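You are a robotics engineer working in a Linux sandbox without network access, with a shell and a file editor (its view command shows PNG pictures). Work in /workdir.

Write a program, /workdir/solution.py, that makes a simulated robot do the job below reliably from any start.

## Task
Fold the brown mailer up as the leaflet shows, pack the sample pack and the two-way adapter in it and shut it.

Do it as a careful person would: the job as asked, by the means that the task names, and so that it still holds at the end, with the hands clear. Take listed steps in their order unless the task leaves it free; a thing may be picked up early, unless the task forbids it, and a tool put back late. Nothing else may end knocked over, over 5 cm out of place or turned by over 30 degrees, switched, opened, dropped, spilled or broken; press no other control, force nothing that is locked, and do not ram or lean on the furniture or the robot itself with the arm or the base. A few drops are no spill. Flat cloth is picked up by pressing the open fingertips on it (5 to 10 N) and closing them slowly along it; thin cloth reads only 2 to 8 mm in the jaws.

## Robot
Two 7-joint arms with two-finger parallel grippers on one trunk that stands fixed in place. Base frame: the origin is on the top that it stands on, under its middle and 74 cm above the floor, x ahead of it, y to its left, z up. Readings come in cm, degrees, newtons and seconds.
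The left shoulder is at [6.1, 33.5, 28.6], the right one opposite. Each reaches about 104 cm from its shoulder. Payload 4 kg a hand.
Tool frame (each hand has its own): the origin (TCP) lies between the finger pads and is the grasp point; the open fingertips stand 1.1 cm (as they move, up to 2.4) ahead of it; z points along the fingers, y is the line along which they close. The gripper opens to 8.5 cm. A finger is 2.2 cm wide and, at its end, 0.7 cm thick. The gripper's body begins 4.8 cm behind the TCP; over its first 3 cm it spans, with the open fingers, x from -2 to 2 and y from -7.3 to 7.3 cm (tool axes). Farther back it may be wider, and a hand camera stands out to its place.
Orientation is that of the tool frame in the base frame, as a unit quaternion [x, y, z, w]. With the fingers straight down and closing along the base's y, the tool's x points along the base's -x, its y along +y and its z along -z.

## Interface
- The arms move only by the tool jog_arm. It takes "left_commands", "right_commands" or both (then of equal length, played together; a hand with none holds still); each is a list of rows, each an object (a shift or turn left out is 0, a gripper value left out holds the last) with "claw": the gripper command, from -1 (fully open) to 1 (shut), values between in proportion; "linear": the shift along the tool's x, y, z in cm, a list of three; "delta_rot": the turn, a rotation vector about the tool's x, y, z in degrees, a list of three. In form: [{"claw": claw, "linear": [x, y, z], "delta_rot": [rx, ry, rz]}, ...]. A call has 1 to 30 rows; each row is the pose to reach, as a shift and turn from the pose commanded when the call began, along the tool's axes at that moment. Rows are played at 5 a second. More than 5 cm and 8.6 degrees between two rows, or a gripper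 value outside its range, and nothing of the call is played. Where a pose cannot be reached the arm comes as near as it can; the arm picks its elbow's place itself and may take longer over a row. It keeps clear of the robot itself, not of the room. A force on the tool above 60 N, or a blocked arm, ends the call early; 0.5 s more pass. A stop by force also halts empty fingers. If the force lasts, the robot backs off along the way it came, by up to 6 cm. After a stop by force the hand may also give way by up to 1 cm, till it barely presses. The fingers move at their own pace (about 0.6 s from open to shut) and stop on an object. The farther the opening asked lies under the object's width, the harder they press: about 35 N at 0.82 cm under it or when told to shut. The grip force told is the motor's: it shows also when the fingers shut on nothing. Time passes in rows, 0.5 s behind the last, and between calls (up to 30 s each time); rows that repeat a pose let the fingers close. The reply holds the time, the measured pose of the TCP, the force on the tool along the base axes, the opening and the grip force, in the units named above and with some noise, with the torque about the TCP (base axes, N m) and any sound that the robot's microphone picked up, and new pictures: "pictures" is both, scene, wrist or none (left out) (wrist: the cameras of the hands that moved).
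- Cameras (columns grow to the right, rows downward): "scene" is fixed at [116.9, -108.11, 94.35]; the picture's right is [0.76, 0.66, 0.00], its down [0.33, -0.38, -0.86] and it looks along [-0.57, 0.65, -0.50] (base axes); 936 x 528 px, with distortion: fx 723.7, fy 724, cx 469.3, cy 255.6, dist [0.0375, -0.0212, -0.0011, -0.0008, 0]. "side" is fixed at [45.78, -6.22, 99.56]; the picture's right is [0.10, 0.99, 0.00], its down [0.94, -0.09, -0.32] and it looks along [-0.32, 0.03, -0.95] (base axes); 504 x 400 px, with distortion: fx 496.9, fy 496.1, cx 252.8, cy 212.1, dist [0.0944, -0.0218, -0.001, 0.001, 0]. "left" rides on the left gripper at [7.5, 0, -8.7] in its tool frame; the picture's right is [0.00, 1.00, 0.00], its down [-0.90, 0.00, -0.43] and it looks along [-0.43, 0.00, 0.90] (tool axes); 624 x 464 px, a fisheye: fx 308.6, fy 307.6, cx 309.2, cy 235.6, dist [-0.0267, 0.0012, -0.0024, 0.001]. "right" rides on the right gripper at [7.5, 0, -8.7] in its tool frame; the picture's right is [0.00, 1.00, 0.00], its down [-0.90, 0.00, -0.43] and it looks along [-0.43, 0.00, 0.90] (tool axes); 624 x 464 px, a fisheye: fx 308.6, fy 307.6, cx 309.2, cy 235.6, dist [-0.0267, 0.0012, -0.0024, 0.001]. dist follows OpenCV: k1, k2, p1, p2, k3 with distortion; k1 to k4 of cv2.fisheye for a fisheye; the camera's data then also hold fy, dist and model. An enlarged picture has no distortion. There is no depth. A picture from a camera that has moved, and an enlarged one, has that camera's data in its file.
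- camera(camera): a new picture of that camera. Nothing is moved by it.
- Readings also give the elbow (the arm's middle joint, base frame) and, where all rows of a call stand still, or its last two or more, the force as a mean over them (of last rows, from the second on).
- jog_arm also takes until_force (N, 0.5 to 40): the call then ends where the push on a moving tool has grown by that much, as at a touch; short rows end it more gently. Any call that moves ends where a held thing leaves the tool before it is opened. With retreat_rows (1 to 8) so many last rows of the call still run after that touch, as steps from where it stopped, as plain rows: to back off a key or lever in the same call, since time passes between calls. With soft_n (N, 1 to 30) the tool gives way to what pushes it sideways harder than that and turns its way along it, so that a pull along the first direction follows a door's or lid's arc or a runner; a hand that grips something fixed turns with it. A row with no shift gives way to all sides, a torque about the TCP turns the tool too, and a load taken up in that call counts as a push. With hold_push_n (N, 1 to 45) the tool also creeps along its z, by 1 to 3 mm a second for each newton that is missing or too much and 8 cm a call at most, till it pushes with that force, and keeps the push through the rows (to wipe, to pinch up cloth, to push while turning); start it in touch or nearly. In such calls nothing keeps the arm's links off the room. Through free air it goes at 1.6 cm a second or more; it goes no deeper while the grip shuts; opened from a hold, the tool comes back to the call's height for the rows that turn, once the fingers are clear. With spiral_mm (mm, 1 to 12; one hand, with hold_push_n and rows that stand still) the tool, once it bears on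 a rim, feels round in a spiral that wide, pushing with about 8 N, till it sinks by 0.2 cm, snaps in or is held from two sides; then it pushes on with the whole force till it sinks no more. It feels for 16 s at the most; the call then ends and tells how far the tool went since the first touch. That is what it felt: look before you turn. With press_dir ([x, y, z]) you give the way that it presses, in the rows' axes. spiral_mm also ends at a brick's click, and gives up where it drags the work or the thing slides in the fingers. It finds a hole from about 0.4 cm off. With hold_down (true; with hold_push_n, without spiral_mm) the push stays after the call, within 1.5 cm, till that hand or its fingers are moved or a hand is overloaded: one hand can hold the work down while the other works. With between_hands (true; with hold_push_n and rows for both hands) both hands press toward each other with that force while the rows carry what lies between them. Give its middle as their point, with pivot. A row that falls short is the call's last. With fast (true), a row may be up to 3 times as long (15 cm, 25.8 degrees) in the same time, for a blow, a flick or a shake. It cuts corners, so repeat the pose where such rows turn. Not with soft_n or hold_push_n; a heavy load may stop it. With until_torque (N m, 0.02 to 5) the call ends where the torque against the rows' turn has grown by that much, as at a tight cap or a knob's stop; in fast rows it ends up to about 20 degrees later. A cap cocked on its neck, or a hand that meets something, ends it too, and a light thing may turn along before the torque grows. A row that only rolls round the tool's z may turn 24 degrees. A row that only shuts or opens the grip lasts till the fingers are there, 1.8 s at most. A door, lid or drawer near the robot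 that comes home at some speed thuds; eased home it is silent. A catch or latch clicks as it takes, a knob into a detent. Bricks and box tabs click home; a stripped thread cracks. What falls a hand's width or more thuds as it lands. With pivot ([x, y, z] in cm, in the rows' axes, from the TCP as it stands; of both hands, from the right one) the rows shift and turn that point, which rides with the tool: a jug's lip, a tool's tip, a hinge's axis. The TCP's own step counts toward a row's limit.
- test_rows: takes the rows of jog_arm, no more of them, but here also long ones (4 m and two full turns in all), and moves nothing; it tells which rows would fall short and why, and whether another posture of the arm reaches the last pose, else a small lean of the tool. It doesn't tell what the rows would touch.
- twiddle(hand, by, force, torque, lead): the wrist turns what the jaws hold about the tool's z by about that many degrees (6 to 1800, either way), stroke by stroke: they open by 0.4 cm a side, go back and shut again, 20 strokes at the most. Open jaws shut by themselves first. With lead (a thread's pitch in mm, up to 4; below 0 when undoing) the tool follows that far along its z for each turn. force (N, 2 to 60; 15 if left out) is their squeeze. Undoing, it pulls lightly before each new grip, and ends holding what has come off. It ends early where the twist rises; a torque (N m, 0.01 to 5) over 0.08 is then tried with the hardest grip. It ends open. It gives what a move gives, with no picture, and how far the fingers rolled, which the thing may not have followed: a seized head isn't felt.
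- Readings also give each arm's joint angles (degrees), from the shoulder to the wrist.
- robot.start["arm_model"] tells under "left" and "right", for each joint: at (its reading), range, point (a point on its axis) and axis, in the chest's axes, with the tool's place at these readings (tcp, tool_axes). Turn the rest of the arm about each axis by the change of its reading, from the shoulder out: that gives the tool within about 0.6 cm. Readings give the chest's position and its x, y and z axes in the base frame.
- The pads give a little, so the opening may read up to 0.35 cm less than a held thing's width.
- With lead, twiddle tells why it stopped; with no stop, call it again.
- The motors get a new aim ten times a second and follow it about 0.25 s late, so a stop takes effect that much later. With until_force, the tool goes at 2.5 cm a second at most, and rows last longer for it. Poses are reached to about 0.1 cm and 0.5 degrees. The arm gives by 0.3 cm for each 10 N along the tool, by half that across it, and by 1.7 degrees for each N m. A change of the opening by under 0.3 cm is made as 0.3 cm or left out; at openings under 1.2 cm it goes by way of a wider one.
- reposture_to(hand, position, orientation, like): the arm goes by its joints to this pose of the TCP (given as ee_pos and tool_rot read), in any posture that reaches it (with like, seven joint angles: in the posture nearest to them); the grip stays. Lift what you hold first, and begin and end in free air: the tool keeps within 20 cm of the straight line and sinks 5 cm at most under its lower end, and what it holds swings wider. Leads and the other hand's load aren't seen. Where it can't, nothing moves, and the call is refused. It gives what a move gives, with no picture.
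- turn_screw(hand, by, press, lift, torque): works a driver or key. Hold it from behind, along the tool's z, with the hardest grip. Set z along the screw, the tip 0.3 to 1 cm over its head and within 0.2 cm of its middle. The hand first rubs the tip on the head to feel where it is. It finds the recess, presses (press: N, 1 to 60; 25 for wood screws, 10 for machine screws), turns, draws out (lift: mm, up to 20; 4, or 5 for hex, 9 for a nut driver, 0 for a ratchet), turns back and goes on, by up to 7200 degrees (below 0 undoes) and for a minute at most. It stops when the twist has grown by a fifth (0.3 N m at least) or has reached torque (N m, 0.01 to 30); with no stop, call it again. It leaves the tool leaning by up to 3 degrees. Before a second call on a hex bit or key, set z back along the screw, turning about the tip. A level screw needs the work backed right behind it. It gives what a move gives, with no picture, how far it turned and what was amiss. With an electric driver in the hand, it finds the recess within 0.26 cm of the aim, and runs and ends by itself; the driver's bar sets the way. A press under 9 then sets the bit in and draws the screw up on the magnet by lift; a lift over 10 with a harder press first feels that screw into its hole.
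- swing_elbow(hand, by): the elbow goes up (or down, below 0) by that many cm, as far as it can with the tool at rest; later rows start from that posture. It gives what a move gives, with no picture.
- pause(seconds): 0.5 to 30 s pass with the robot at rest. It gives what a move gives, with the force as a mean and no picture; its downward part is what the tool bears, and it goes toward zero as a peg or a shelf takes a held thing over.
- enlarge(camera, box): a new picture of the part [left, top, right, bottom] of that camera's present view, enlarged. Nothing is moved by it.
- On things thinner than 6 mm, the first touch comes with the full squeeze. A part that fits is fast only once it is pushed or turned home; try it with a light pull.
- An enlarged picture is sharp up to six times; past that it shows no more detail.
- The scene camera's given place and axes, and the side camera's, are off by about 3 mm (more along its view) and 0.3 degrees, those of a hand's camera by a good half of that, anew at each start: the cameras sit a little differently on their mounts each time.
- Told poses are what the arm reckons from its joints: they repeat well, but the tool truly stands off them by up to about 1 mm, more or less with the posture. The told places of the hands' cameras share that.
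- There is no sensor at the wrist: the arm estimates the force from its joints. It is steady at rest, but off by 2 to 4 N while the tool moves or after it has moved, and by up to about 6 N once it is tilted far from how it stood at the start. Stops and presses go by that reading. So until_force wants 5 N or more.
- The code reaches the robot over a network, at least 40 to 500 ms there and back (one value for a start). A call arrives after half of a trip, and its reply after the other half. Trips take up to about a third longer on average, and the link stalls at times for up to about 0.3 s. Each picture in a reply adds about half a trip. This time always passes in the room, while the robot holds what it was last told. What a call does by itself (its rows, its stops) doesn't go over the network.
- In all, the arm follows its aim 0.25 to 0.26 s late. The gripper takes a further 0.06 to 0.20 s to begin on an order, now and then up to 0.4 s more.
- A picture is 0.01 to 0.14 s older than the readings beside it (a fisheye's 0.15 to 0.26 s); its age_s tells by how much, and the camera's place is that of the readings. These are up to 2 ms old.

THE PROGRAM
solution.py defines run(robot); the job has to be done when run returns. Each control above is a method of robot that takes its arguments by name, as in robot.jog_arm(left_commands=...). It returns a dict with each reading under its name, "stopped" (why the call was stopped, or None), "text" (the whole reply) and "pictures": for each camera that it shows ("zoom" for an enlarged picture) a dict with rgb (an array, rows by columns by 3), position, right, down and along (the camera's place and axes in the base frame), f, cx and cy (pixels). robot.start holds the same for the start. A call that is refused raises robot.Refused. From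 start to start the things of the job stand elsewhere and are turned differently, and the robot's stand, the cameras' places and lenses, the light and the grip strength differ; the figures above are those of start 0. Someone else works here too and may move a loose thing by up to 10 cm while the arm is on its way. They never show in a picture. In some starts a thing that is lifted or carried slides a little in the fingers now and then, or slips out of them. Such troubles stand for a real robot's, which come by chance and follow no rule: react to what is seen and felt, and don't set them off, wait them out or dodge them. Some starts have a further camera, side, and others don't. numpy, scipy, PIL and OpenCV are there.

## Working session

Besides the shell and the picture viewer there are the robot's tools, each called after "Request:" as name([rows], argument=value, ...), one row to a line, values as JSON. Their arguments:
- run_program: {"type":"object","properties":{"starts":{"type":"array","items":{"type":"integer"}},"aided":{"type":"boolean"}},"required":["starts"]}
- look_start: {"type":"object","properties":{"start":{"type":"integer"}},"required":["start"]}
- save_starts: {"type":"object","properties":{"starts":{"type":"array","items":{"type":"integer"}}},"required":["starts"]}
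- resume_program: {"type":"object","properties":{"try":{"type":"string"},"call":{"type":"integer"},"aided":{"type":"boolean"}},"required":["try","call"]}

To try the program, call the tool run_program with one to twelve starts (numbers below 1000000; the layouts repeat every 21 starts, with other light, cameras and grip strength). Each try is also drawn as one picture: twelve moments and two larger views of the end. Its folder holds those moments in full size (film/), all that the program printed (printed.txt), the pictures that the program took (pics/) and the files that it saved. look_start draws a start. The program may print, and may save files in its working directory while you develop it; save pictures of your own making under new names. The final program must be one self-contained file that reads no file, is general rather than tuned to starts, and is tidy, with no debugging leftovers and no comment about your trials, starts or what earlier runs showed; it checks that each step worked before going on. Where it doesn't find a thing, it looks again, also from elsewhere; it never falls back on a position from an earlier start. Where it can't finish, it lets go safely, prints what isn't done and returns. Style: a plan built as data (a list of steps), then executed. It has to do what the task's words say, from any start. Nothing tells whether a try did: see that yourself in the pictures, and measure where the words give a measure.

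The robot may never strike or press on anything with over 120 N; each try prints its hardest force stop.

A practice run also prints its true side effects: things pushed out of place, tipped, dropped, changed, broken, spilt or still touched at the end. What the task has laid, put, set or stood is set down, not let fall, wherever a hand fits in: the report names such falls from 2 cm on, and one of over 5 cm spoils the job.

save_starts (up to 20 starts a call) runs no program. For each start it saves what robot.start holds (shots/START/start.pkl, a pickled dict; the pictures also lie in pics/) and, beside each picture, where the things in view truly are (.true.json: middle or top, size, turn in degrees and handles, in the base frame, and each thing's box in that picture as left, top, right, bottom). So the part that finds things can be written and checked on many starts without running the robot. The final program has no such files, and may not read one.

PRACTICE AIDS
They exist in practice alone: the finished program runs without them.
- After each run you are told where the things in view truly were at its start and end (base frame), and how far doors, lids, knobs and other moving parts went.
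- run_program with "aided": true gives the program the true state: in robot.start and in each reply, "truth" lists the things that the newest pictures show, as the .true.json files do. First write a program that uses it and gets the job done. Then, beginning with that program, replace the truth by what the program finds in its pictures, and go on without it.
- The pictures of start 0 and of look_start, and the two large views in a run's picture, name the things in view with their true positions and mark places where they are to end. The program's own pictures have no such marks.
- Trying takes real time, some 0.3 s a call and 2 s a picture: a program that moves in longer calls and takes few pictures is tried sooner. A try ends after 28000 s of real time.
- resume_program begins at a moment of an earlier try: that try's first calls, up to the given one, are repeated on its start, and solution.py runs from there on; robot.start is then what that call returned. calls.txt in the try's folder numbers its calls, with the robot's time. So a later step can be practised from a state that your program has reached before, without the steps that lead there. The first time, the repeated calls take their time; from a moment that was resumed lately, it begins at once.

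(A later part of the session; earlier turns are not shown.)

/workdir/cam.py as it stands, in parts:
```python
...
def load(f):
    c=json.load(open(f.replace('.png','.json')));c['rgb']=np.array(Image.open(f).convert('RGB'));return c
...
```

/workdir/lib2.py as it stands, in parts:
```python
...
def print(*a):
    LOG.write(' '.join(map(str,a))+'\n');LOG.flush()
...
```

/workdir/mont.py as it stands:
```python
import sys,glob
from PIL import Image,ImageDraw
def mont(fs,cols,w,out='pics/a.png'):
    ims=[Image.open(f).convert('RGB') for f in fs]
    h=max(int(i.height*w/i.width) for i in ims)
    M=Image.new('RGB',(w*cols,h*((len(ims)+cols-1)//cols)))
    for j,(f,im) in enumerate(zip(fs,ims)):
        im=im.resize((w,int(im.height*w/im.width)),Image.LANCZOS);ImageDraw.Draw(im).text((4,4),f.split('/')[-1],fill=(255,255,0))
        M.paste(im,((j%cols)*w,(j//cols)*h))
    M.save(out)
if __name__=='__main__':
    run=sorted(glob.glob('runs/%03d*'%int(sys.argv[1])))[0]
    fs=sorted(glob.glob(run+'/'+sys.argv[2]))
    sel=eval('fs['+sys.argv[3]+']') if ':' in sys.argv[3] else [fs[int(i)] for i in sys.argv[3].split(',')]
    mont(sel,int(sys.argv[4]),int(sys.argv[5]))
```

View /workdir/pics/b.png

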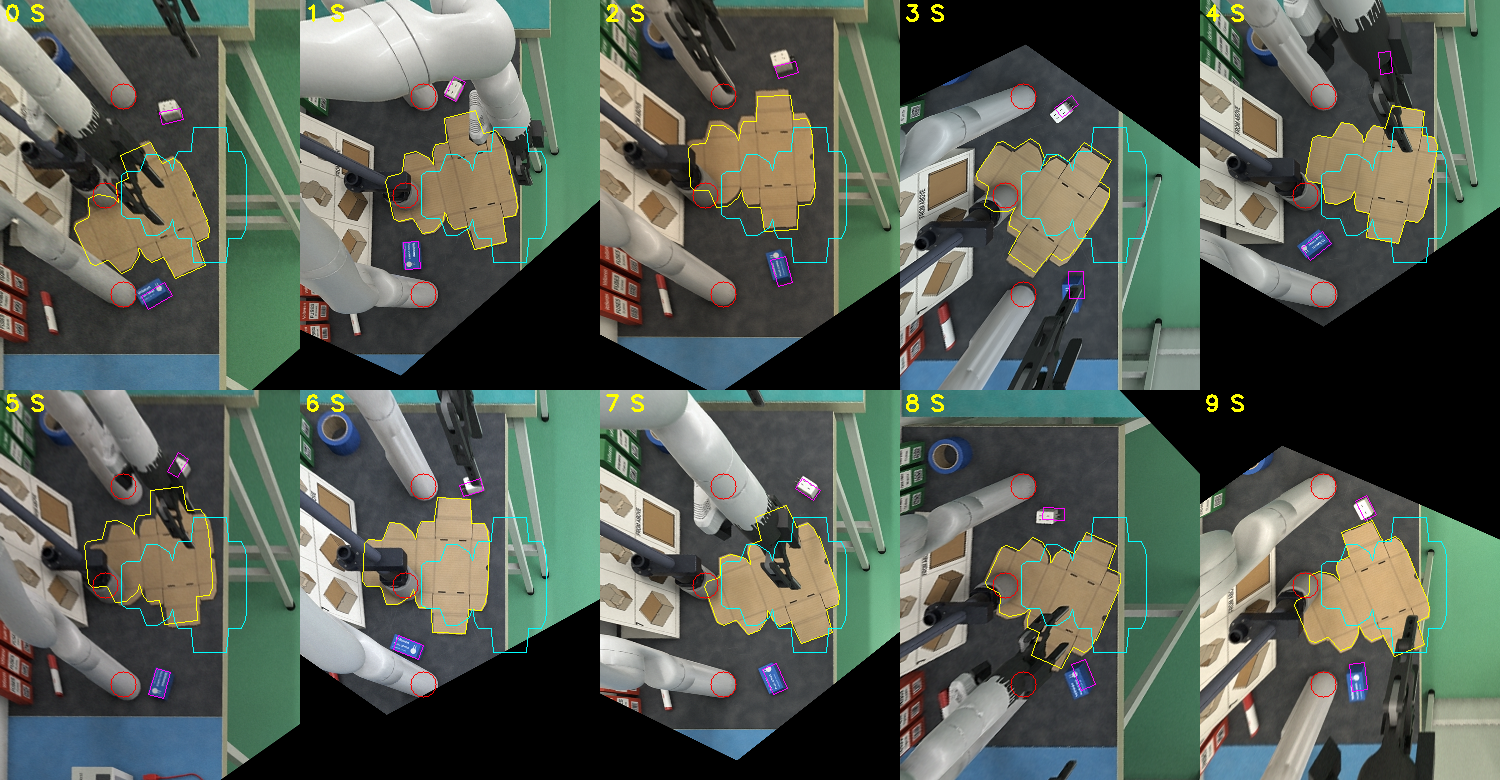

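View /workdir/pics/a.png

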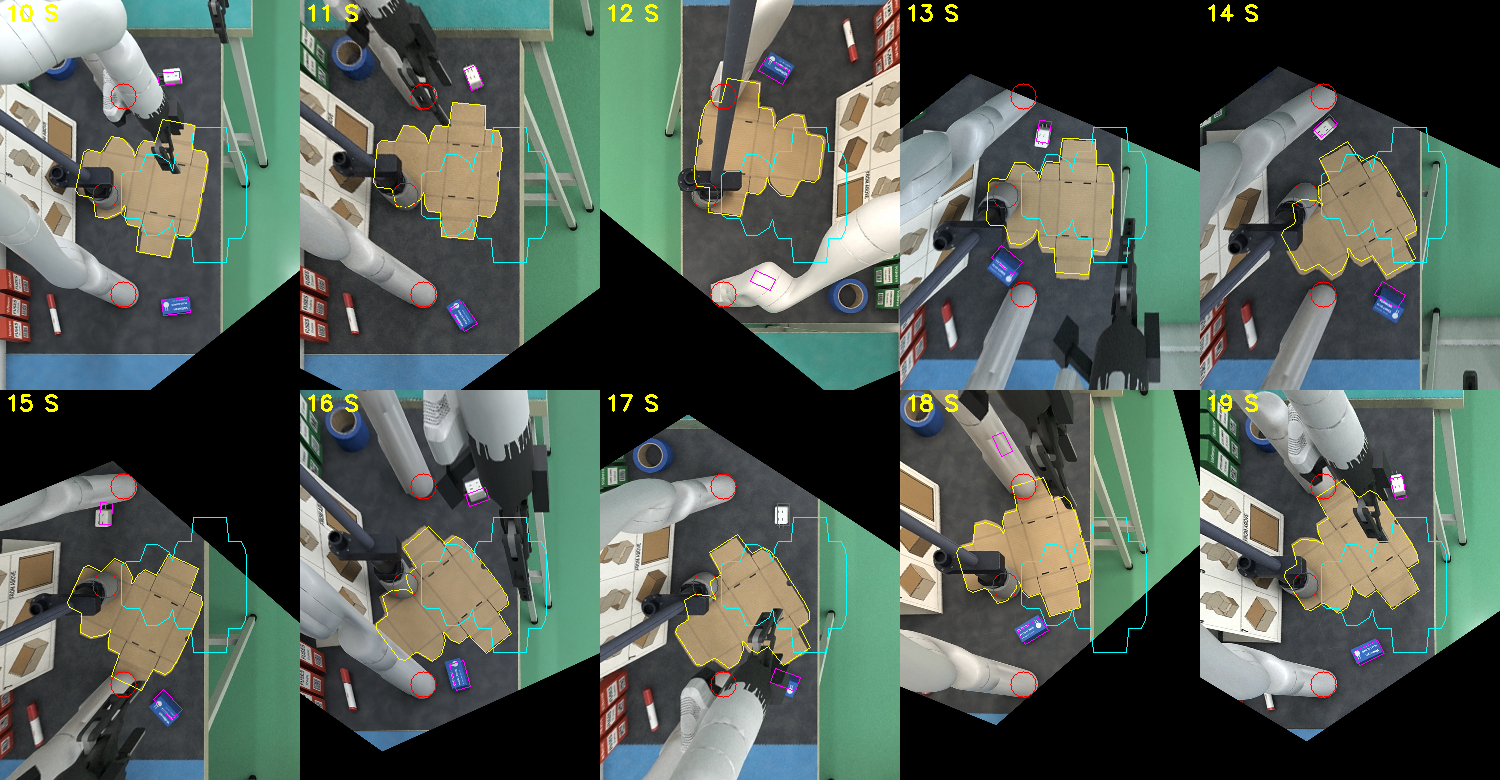

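```bash
cd /workdir
python3 - <<'E'
from mont import mont
import glob
fs=[glob.glob(f'shots/{n}/pics/*{c}.png')[0] for n,c in ((0,'left'),(3,'right'),(7,'left'),(9,'right'),(16,'left'),(17,'right'))]
mont(fs,3,520)
import pickle
d=pickle.load(open('shots/0/start.pkl','rb'));print(d.keys());print({k:(v if k!='rgb' else v.shape) for k,v in d['pictures']['left'].items()});print(d['text'][:300])
E
cat $(ls shots/0/pics/*left.true.json) | head -c 900
```

```text
dict_keys(['stopped', 'text', 'clock', 'left_ee_pos', 'left_tool_rot', 'left_contact_force', 'left_wrist_torque', 'left_width', 'left_grasp_force', 'left_joint angles', 'left_elbow', 'right_ee_pos', 'right_tool_rot', 'right_contact_force', 'right_wrist_torque', 'right_width', 'right_grasp_force', 'right_joint angles', 'right_elbow', 'chest position', 'chest axes', 'pictures', 'arm_model'])
{'position': array([46.02,  9.36, 34.77]), 'right': array([-0.0015,  1.    , -0.0018]), 'down': array([0.9025, 0.0021, 0.4308]), 'along': array([ 0.4308, -0.001 , -0.9025]), 'f': 308.6, 'cx': 309.2, 'cy': 235.6, 'fy': 307.6, 'dist': array([-0.0267,  0.0012, -0.0024,  0.001 ]), 'model': 'fisheye', 'age_s': 0.21, 'rgb': (464, 624, 3)}
clock: 0.0
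left_ee_pos: [53.52, 9.34, 26.02]
left_tool_rot: [0.0, 1.0, 0.0, 0.0]
left_contact_force: [0.0, 0.0, 0.0]
left_wrist_torque: [0.0, 0.0, 0.0]
left_width: 8.52
left_grasp_force: 0.1
left_joint angles: [11.2, 35.3, -28.2, 70.1, 16.2, 78.4, 141.7]
left_elbow: [29.72, 28.91, 63.11]
right_ee_po
{"time_s": 0.0, "things": [{"name": "brown mailer", "centre": [19.3, -5.1, 0.2], "size": [18.6, 11.8, 0.3], "yaw": 114.0, "tilt": 0, "foot_top_z": [0.0, 0.3], "box": [79, -101, 283, 9]}, {"name": "sample pack", "centre": [17.2, -33.7, 1.0], "size": [9.0, 5.0, 1.9], "yaw": 30.0, "tilt": 0, "foot_top_z": [0.0, 1.9], "box": [29, -34, 62, 6]}, {"name": "brown mailer inside", "top": [18.9, -5.2, 0.3], "size": [14.2, 9.1], "yaw": 114.0}, {"name": "two-way adapter", "centre": [22.1, 26.2, 1.0], "size": [7.2, 4.0, 1.9], "yaw": -167.0, "tilt": 0, "foot_top_z": [0.0, 1.9], "box": [418, -89, 488, -27]}, {"name": "brown mailer left inner wall", "centre": [27.1, -22.9, 0.2], "handles": [[28.0, -25.0, 0.2]], "moves": "turns", "axis": [-0.92, -0.4, 0.0], "pivot": [25.8, -20.0, 0.2], "now": 0.0, "shut_open": [90.0, 0.0], "box": [23, -58, 139, 66]}, {"name": "brown mailer left wall top", "centre": [25.7,
```

View /workdir/pics/a.png

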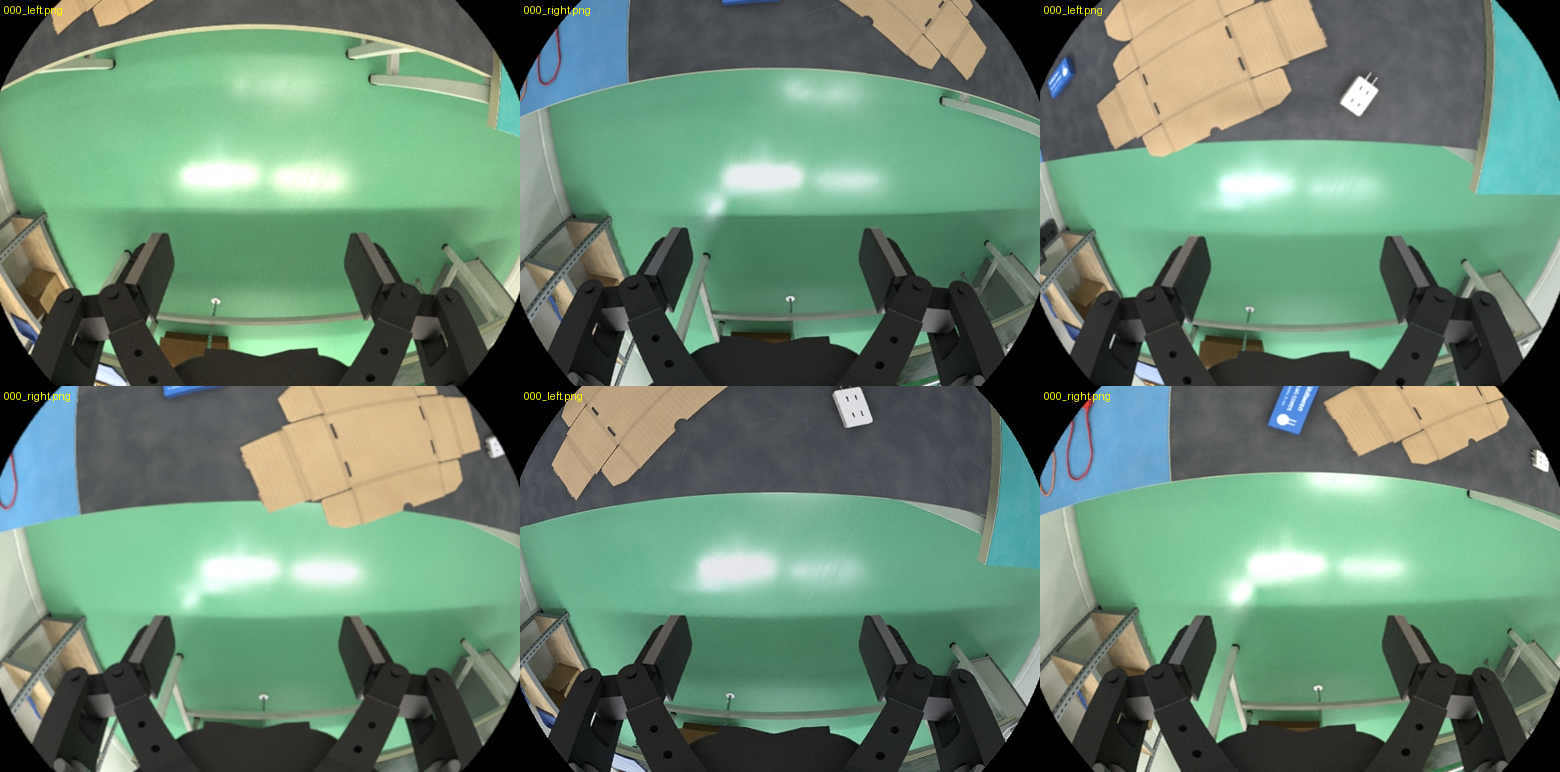

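```bash
cd /workdir && ls
```

```text
cam.py
e1.py
e2.py
e3.py
e4.py
e5.py
e6.py
edge.py
edges.pkl
geo.py
lay.py
lib0.py
lib1.py
lib2.py
m.py
mont.py
pics
runs
shots
solution.py
st.py
st_037.py
start0
```

```bash
cd /workdir && cat lib2.py && cat m.py
```

```text
import numpy as np, time, sys
from scipy.spatial.transform import Rotation as Rot
LOG=open('log.txt','w')
def print(*a):
    LOG.write(' '.join(map(str,a))+'\n');LOG.flush()
HANDS=(1,-1);NAME={1:'left',-1:'right'}
def sin(d): return np.sin(np.radians(d))
def cos(d): return np.cos(np.radians(d))
def turn(v): return Rot.from_rotvec(np.radians(v)).as_matrix()
def axes(p): return turn([-p[5],p[4],0])@turn([0,0,p[3]])@np.diag([1.,-1,-1])
def ahead(w): return np.sqrt(32.5-(max(w,0)/2-.6)**2)-3.27
def matrix(p):
    T=np.eye(4);T[:3,:3]=axes(p);T[:3,3]=p[:3]-ahead(p[6])*T[:3,2];return T
def unpack(R,tcp,near,w):
    up=-R[:,2];s=np.hypot(up[0],up[1]);lean=up[:2]/max(s,1e-9)*np.degrees(np.arctan2(s,up[2]))
    x=turn([lean[1],-lean[0],0])@R[:,0];c=np.degrees(np.arctan2(x[1],x[0]))
    return np.r_[tcp+ahead(w)*R[:,2],near+(c-near+180)%360-180,lean,w]
def span(h,p):
    T=matrix(p);return np.linalg.norm(T[:3,3]-30.95*T[:3,2]-[6,33*h,28.6])
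def eased(h,p,way=(1,0),need=25.3):
    p=p.copy()
    for _ in range(120):
        if span(h,p)>=need: break
        p[4:6]+=.5*np.asarray(way)
    return p
def low(p):
    R=axes(p);p=p.copy();p[2]+=1.1*abs(R[2,0])+(.75+p[6]/2)*abs(R[2,1]);return p
def up(p,dz): return p+[0,0,dz,0,0,0,0]
def back(p,d): return p-np.r_[d*axes(p)[:,2],0,0,0,0]
def jaws(p,w): return np.r_[p[:3]+(ahead(w)-ahead(p[6]))*axes(p)[:,2],p[3:6],w]
class Bot:
    def __init__(s,robot):
        s.r=robot;s.last=robot.start;s.truth={};s.cams={};s.note(robot.start);s.cmd={};s.shown={};s.calls=0
        for h in HANDS:
            p=np.array(s.last[NAME[h]+'_ee_pos']);az=np.degrees(np.arctan2(p[1]-33*h,p[0]-6))
            s.cmd[h]=np.r_[0,0,0,az-h*s.last[NAME[h]+'_joint angles'][6],0,0,s.width(h)];s.cmd[h]=s.meas(h)
    def note(s,r):
        for t in r.get('truth') or []: s.truth[t['name'].replace('brown mailer ','')]=t
        for k,v in (r.get('pictures') or {}).items(): s.cams[k]=v
        s.fresh=[t['name'].replace('brown mailer ','') for t in r.get('truth') or []]
    def width(s,h): return min(s.last[NAME[h]+'_width'],8.5)
    def meas(s,h): return unpack(Rot.from_quat(s.last[NAME[h]+'_tool_rot']).as_matrix(),np.array(s.last[NAME[h]+'_ee_pos']),s.cmd[h][3],s.cmd[h][6])
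    def force(s,h): return np.array(s.last[NAME[h]+'_contact_force'])
    def angles(s,full=False):
        ab=lambda n:''.join(w[0] if w!='wing' else 'W' for w in n.split());out=[]
        for n in sorted(s.fresh):
            t=s.truth[n]
            if 'now' in t and (abs(t['now']-s.shown.get(n,0))>1.5 or full and abs(t['now'])>1.5): s.shown[n]=t['now'];out.append(f"{ab(n)}={t['now']:.0f}")
            if n in ('brown mailer','sample pack','two-way adapter'):
                v=np.r_[t['centre'],t['yaw']/8,t['tilt']/8]
                if np.abs(v-s.shown.get(n,0)).max()>.25: s.shown[n]=v;out.append(f"{n[0]}@{t['centre']} {t['yaw']:.0f}/{t['tilt']}")
        return ' '.join(out)
    def go(s,P,step=4.5,hold=0,sync=False,ok=False,**kw):
        P={h:(p if isinstance(p,list) else [p]) for h,p in P.items()}
        n=max(len(p) for p in P.values())
        for h in P: P[h]=[s.cmd[h]]+P[h]+[P[h][-1]]*(n-len(P[h]))
        rows={h:[] for h in P}
        for i in range(n):
            k=1
            for h in P:
                d=P[h][i+1]-P[h][i];ang=abs(d[3])+np.hypot(d[4],d[5])
                k=max(k,int(np.ceil(max((np.linalg.norm(d[:3])+2.4*np.radians(np.hypot(d[4],d[5]))+.3*abs(d[6]))/step,ang/8.3))))
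            for h in P: rows[h]+=[P[h][i]+(P[h][i+1]-P[h][i])*(j+1)/k for j in range(k)]
        for h in P: rows[h]+=[rows[h][-1]]*hold
        for a in range(0,len(rows[h]),30):
            args={}
            for h in P:
                inv=np.linalg.inv(matrix(s.cmd[h]));L=[]
                for p in rows[h][a:a+30]:
                    D=inv@matrix(p)
                    L.append({'linear':D[:3,3].tolist(),'delta_rot':np.degrees(Rot.from_matrix(D[:3,:3]).as_rotvec()).tolist(),'claw':float(np.clip(1-p[6]/4.25,-1,1))})
                args[NAME[h]+'_commands']=L
            r=s.r.jog_arm(**args,**kw);s.last=r;s.note(r);s.calls+=1
            for h in P: s.cmd[h]=rows[h][a:a+30][-1].copy()
            extra=[l for l in r['text'].split('\n') if not l.startswith(('clock','left_','right_','chest')) and 'joints allow' not in l]
            f=lambda v,n:' '.join(f'{x:.{n}f}' for x in v)
            L=[f"{NAME[h][0].upper()} e({f((s.meas(h)-s.cmd[h])[:3],1)}) F({f(s.force(h),0)}) w{s.width(h):.1f}" for h in P if np.linalg.norm(s.force(h))>4.5 and 'hold_push_n' not in kw or abs(s.width(h)-s.cmd[h][6])>.2]+[s.angles()]+[e[:170] for e in extra]
            if any(L): print('#%d t%.0f'%(s.calls,r['clock']),sys._getframe(1).f_code.co_name,*L)
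            if 'out of reach' in r['text'] and not ok: print(r['text']);raise RuntimeError('reach')
            if r['stopped']: break
        if sync or r['stopped'] or 'hold_push_n' in kw:
            for h in P: s.cmd[h]=s.meas(h)
        return r
    def press(s,h,n=30): return s.go({h:s.cmd[h]},hold=3,hold_push_n=n,hold_down=True,press_dir=(axes(s.cmd[h]).T@[0,0,-1]).tolist())
    def rise(s,h,dz=3): return s.go({h:up(s.cmd[h],dz)},sync=True)
    def wait(s,t): s.note(s.r.pause(seconds=t));s.calls+=1
    def zoom(s,cam='scene',p=None,w=55):
        if cam not in s.cams: s.note(s.r.camera(camera=cam));s.calls+=1
        if 'brown mailer' not in s.truth: s.note(s.r.camera(camera='side'));s.calls+=1
        if p is None: p=[*s.truth['brown mailer']['centre'][:2],6]
        c=s.cams[cam];D=np.asarray(p)-c['position'];z=D@c['along']
        u=c['f']*(D@c['right'])/z+c['cx'];v=c['f']*(D@c['down'])/z+c['cy'];w=w*c['f']/z/2
        H,W=c['rgb'].shape[:2];w=min(w,W/2);h=w*H/W;u=np.clip(u,w,W-w);v=np.clip(v,h,H-h)
        s.note(s.r.enlarge(camera=cam,box=[int(u-w),int(v-h),int(u+w),int(v+h)]));s.calls+=1
        print('  Z#%d'%s.calls,s.angles(True));s.note(s.r.camera(camera='side'));s.calls+=1
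class Box:
    def __init__(s,x,y,yaw): s.x,s.y,s.yaw=x,y,yaw
    def __call__(s,h,x,y,z,c=0,lx=0,ly=0,w=0):
        a,b=cos(s.yaw),sin(s.yaw);x,lx=h*x,h*lx
        return np.array([s.x+a*x-b*y,s.y+b*x+a*y,z,s.yaw-90+h*c,a*lx-b*ly,b*lx+a*ly,w],float)
    @property
    def front(s): return np.array([sin(s.yaw),-cos(s.yaw)])
def true_box(b):
    if 'brown mailer' not in b.fresh: b.note(b.r.camera(camera='side'));b.calls+=1
    m=b.truth['brown mailer'];return Box(*m['centre'][:2],m['yaw'])
def pose(x,y,z,c=0,lx=0,ly=0,w=0): return np.array([x,y,z,c,lx,ly,w],float)
def spun(p,point,v):
    T=matrix(p);R=turn(v);return unpack(R@T[:3,:3],point+R@(T[:3,3]-point),p[3],p[6])
def run(robot):
    b=Bot(robot);b.cmd[1][6]=0;b.cmd[-1][6]=0;b.cmd[-1]=b.meas(-1);b.cmd[1]=b.meas(1);B=true_box(b)
    break_tuck(b,B,1);fold_tuck(b,B,1);tuck_in(b,B,1);shut(b,B,1);leave(b,-1);b.wait(10);b.zoom()
```

```bash
cd /workdir && cat st.py
```

```text
def home(b,*hands):
    b.go({h:pose(32,24*h,22) for h in hands or HANDS},sync=True)
def hold(b,h,p,n=30):
    p=low(eased(h,p));b.go({h:[up(p,12),up(p,.3)]},sync=True);b.press(h,n)
def hold_floor(b,h,X=4.5,y=0,lean=15): hold(b,h,true_box(b)(h,X,y,.3,0,lean),40)
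def leave(b,h):
    b.rise(h,3);b.go({h:[up(b.cmd[h],9),pose(32,24*h,22)]},sync=True)
class Flap:
    def __init__(s,B,h,hinge,n,L):
        s.B,s.h,s.hinge,s.n,s.L=B,h,np.array(hinge,float),np.array(n,float),L;s.half=.75*abs(n[0])+1.1*abs(n[1])
    def at(s,d,z): return low(eased(s.h,s.B(s.h,*(s.hinge+s.n*(d+s.half)),z),s.B.front))
    def edge(s,a,bite=.8): return s.at((s.L-bite)*cos(a),(s.L-bite)*sin(a)-.05)
    def face(s,a,under=1.3):
        if a<90: return s.at((s.L-.25*cos(a))*cos(a)+.15*sin(a),max(.15+s.L*sin(a)-under,.1))
        r=s.L-under;return s.at(r*cos(a)+.15*sin(a),.15+r*sin(a)-.15*cos(a))
def lift(b,F,top=50):
    h=F.h
    b.go({h:[F.at(F.L+1,10),F.at(F.L+1,1)]},sync=True)
    b.go({h:[F.at(F.L+1,-.25),F.at(F.L+.8,-.25),up(F.edge(0),-.2)]},step=.5,hold=2)
    b.go({h:[F.edge(a) for a in (2,4,6,9,12,15,18,21,24,28,32,36,40,45,50,55,60,65) if a<=top]})
    b.go({h:[F.edge(top-12),F.edge(top-24),F.at(F.L+.8,F.L*sin(top-26)),F.at(F.L+.8,.6)]},sync=True)
def crease(b,F,peak=149):
    h=F.h
    b.go({h:[F.face(a) for a in (18,26,34,42,50,60,70,80,90,100,110,120,128,135,peak)]})
    b.wait(4)
    b.go({h:[F.face(a) for a in (125,105,90,75)]+[up(F.face(65),5)]},sync=True)
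def raise_front(b,h):
    hold_floor(b,-h,5,2,10)
    F=Flap(true_box(b),h,(3.5,-5.9),(0,-1),6.3);lift(b,F);crease(b,F,157)
def carry(b,h,B2):
    B=true_box(b);G=lambda B,r=3,w=0:B(h,5,-5.9-r*cos(86),.15+r*sin(86),90,0,-4,w)
    b.go({h:G(B,9,4)},sync=True);b.go({h:G(B,3,4)});b.go({h:G(B)},step=.5,hold=2)
    leave(b,-h)
    b.go({h:G(B2)},step=1.5);b.go({h:G(B2,3,3)},step=.5,hold=1);b.go({h:G(B2,10,3)},sync=True);home(b,h)
def front_ear(b,h):
    B=true_box(b)
    def P(e,z=2.1,r=3.7):
        c=np.clip(e,0,90);off=.15+.75*abs(sin(e-c))+1.1*abs(cos(e-c))
        return low(eased(h,B(h,9+r*cos(e)+off*sin(e),-6.2+r*sin(e)-off*cos(e),z,c),B.front))
    S=lambda z:eased(h,B(h,12.2,-11.5,z),B.front)
    b.go({h:[S(12),S(2.1)]},sync=True)
    for k in ((-26,-13,0,13,26),(39,52,65),(78,91),(104,117,130,138,146)): b.go({h:[P(e) for e in k]})
    b.wait(4)
    b.go({h:[P(e) for e in (125,105,85,70)]+[P(70,10),eased(h,B(h,12,-4,12),B.front)]},sync=True)
def nudge_front(b,h):
    F=Flap(true_box(b),h,(5,-5.9),(0,-1),6.3)
    b.go({h:[F.at(4.5,12),F.at(4.5,4.5),F.face(87.5),F.face(87.5),F.face(87.5)]});b.go({h:[F.at(3,4.5),F.at(3,12)]},sync=True)
def back_ear(b,h):
    F=Flap(true_box(b),h,(9,8.6),(1,0),5.4);lift(b,F);crease(b,F)
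def let_go(b,h,w=3,out=6):
    b.go({h:jaws(b.cmd[h],w)},step=.5,hold=1);b.go({h:back(b.cmd[h],out)},sync=True)
def tab(b,h):
    u,v,w=[b.truth[('left ','right ')[h>0]+n]['now'] for n in ('outer wall','wall top','inner wall')]
    print('   tab',u,v,w,'%.2f %.2f'%(9.33+6.3*cos(u)+.67*cos(u+v)+6.48*cos(u+v+w),.15+6.3*sin(u)+.67*sin(u+v)+6.48*sin(u+v+w)))
def roll_side(b,h,y=1.5,f=12):
    B=true_box(b)
    def P(X,z,w=0,l=0): return low(eased(h,B(h,X+(w/2+.75)*cos(l),y,z-(w/2+.75)*sin(l),0,0,-f,w),B.front))+B(h,0,0,0,0,l)-B(h,0,0,0)
    A=lambda t,r,l:P(9.33+r*cos(t),.15+r*sin(t),0,l)
    T=lambda t,r,w,l=0:P(9.33+r*cos(t),6.45+r*sin(t),w,l)
    flat=b.cmd[-h].copy();tilt=[spun(flat,B(-h,9.33,0,0)[:3],-h*t*np.r_[B.front,0]*-1) for t in (2,4,6.5)]
    b.go({h:[P(25,12,0,45),P(24,1.3,0,45)]},sync=True)
    b.go({-h:tilt},hold=1);b.go({h:P(20.9,1.3,0,45)},step=1);b.zoom()
    b.go({-h:tilt[1::-1]+[flat],h:[A(8,11.6,45),A(11,11.6,45),A(14,11.6,45)]});b.press(-h,12)
    for k in [[(24,11.6,45),(35,11.5,45),(45,11.2,45)],[(55,10.7,42),(65,10.2,36),(75,9.8,30)],[(83,9.5,25),(89,9.3,20)]]: b.go({h:[A(*t) for t in k]},step=1.2)
    roll_over(b,h,B)
def roll_over(b,h,B,y=1.5,f=12,r=4.2,start=0):
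    def P(X,z,w=0,l=0): return low(eased(h,B(h,X+(w/2+.75)*cos(l),y,z-(w/2+.75)*sin(l),0,0,-f,w),B.front))+B(h,0,0,0,0,l)-B(h,0,0,0)
    T=lambda t,r,w,l=0:P(9.33+r*cos(t),6.45+r*sin(t),w,l)
    def C(t,Xo,l=0):
        Xi=8.67-r*cos(t)-.15*sin(t);z=6.33-r*sin(t)+.15*cos(t)
        return P(Xi-.75*cos(l),z+.75*sin(l),Xo-Xi-3.7*sin(l),l)
    M=lambda X,z,w,l:P(X-(w/2+.75)*cos(l),z+(w/2+.75)*sin(l),w,l)
    if start<1:
        b.go({h:[T(*k) for k in [(100,3,0,15),(115,2.8,0,12),(130,3,0,9),(145,3.8,0,6),(158,4.8,0,3),(168,r+1.45,0)]]},step=.6);tab(b,h)
        b.go({h:T(168,r+1.45,r+1.8)},step=.5,hold=1);tab(b,h)
        for k in [[(2,10.5),(13,10.4)],[(24,10.2),(36,9.9,-4)]]: b.go({h:[C(*t) for t in k]},step=.5);tab(b,h)
    for k in [[(46,9.7,-8),(56,9.6,-10)],[(63,9.55,-10)]]: b.go({h:[C(*t) for t in k]},step=.5);tab(b,h)
    for k in [(8.75,2.85,1.9,-8),(8.85,2.85,1.3,-6),(8.95,2.85,.7,-3),(9,2.85,0,0),(8.95,2.85,0,3),(9,2.85,0,0),(9,2.7,1.3,0),(9,2.7,2.6,0)]: b.go({h:M(*k)},step=.5,hold=1);tab(b,h)
def wall_pose(B,h,X,z,w=0,y=1.5,f=12): return low(eased(h,B(h,X,y,z,0,0,-f,w),B.front))
def seat(b,h):
    B=true_box(b)
    b.go({h:[wall_pose(B,h,9,8,2.6),wall_pose(B,h,8.6,8,0,0)]},sync=True);b.go({h:wall_pose(B,h,8.6,7,0,0)},hold=2);b.press(h,22);tab(b,h);b.rise(h,1.5);tab(b,h)
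def take_wall(b,h,B):
    b.go({h:[wall_pose(B,h,8.9,8.5,3,0)]},hold=2,sync=True);b.go({h:wall_pose(B,h,8.9,2.8,3,0)});b.go({h:wall_pose(B,h,9,2.8,0,0)},step=.5,hold=2)
def ear_pose(B,h,a,w=0,out=0,rel=38):
    u,s=3.6,3.1
    return back(B(h,9.05,5.9+u*cos(a)-s*sin(a),.15+u*sin(a)+s*cos(a),0,0,90-a-rel,w),out-1.6)
def take_ear(b,B,h,a,rel=38):
    b.go({h:[ear_pose(B,h,a,3.5,8,rel)]},sync=True);b.go({h:ear_pose(B,h,a,3.5,0,rel)});b.go({h:ear_pose(B,h,a,0,0,rel)},step=.5,hold=2)
def swing(b,B,h,a0,a1,rel=38): b.go({h:[ear_pose(B,h,a,0,0,rel) for a in np.linspace(a0,a1,int(abs(a1-a0)/6)+2)[1:]]})
def raise_back(b,h):
    B=true_box(b);take_ear(b,B,-h,0,75);swing(b,B,-h,0,52,75);b.rise(h,3);b.go({h:[up(b.cmd[h],10)]},sync=True)
    take_ear(b,B,h,51);let_go(b,-h,3,8);hold(b,-h,B(-h,3,0,.3,0,8,0),25);swing(b,B,h,51,91);b.rise(-h,3);b.go({-h:[up(b.cmd[-h],10)]},sync=True)
def lid_pose(B,p,t,yL=6.2): return spun(p,B(1,0,yL,6.45)[:3],(90-t)*np.r_[-B.front[1],B.front[0],0])
def wing_pose(B,h,a,t,w=0,out=0,d=2.8,s=7.4,al=10,yL=6.2):
    return back(lid_pose(B,B(h,8.25+d*cos(a),yL-d*sin(a),6.45+s,90-a,al*cos(a),-al*sin(a),w),t,yL),out)
def wings(b):
    B=true_box(b);both=lambda f,**k:b.go({h:f(h) for h in HANDS},**k)
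    both(lambda h:[wing_pose(B,h,0,93,3.5,6)],sync=True);both(lambda h:wing_pose(B,h,0,93,3.5));both(lambda h:wing_pose(B,h,0,93),step=.5,hold=2);b.zoom()
    for k in ((8,16,24,32),(40,48,56,64),(72,80,88,98)): both(lambda h:[wing_pose(B,h,a,93) for a in k])
    b.zoom()
    for k in ((88,83,78),(72,66,60),(54,48),(43,38)): both(lambda h:[up(wing_pose(B,h,98,t),-.1) for t in k])
    b.zoom()
def drop_wing(b,B,h):
    b.go({h:wing_pose(B,h,90,38)},step=.5);b.go({h:jaws(b.cmd[h],2.6)},step=.5,hold=2);b.go({h:[back(b.cmd[h],5),back(b.cmd[h],7)+B(h,6,0,3)-B(h,0,0,0)]},step=2,sync=True)
def on_lid(B,h,t,s=5.5,X=3,off=0):
    return low(B(h,X,6-s*cos(t)+.15*sin(t)+.75,6.45+s*sin(t)+.15*cos(t)+off,90,0,0))
def on_tuck(B,h,t,e,d=3.3,off=0):
    o=.15+off
    return B(h,0,5.85-11.43*cos(t)-d*cos(e)+o*sin(e)-1.1*cos(12),6.45+11.43*sin(t)+d*sin(e)+o*cos(e)-1.1*sin(12),0,0,-12)
def lid_down(b,B,h):
    drop_wing(b,B,h);b.go({h:[B(h,18,-5,24,45),on_lid(B,h,38,off=10),on_lid(B,h,38,off=1)]},sync=True);b.go({h:on_lid(B,h,38)},step=.5)
    drop_wing(b,B,-h);b.zoom()
    b.go({h:[on_lid(B,h,t) for t in (30,22,14,7,0,-1)]},hold=10);b.go({h:[on_lid(B,h,t) for t in (7,14,22,30,37,43)]});b.zoom()
def anchor(b,B,h):
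    p=B(h,9.95,2.5,6.8,90,10);b.go({h:[up(p,16)+B(h,4,-4,0)-B(h,0,0,0),up(p,10),p]},sync=True);b.press(h,30)
def heel(B,h,f,z,lean=12): return B(h,0,-f-1.1*cos(lean),6.45+z-1.1*sin(lean),0,0,-lean)
def break_tuck(b,B,h):
    for k in [(0,8,16,24),(32,40,48),(55,61)]: b.go({h:[heel(B,h,6.05+(4.4-a/150)*cos(a),.2-(4.4-a/150)*sin(a)) for a in k]},step=.6,hold=1)
    b.go({h:[heel(B,h,10,-2.5),heel(B,h,13,-.3)]},step=1,hold=2);b.zoom()
def fold_tuck(b,B,h):
    for k in [(10,-.3),(8.5,0),(7,.6),(5.5,.8),(3.6,.8)]: b.go({h:heel(B,h,*k)},step=.6)
    b.wait(2);b.zoom();b.go({h:heel(B,h,12,.8)},step=1);b.zoom()
def tuck_in(b,B,h):
    b.go({h:[heel(B,h,13,13),on_tuck(B,h,50,-8,off=2)]},sync=True);b.go({h:[on_tuck(B,h,t,t-58) for t in (50,44,38,33)]},step=1)
    for k in [[(33,-35),(33,-45),(33,-55)],[(33,-65),(34,-75),(34,-86)],[(29,-87),(24,-86),(20,-85)]]:
        b.go({h:[on_tuck(B,h,*t) for t in k]},step=.6)
        if k[0][1]<-60: b.zoom()
    b.go({h:[on_tuck(B,h,20,-84,off=1.2),up(on_tuck(B,h,20,-84,off=1.2),7)]},step=2);b.zoom()
def shut(b,B,h):
    P=lambda z:B(h,0,-3.5,z,0,0,-5)
    b.go({h:[P(14),P(10)]},sync=True);b.go({h:P(6.8)},step=.6);b.press(h,15);b.rise(h,6);b.wait(3);b.zoom()
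```

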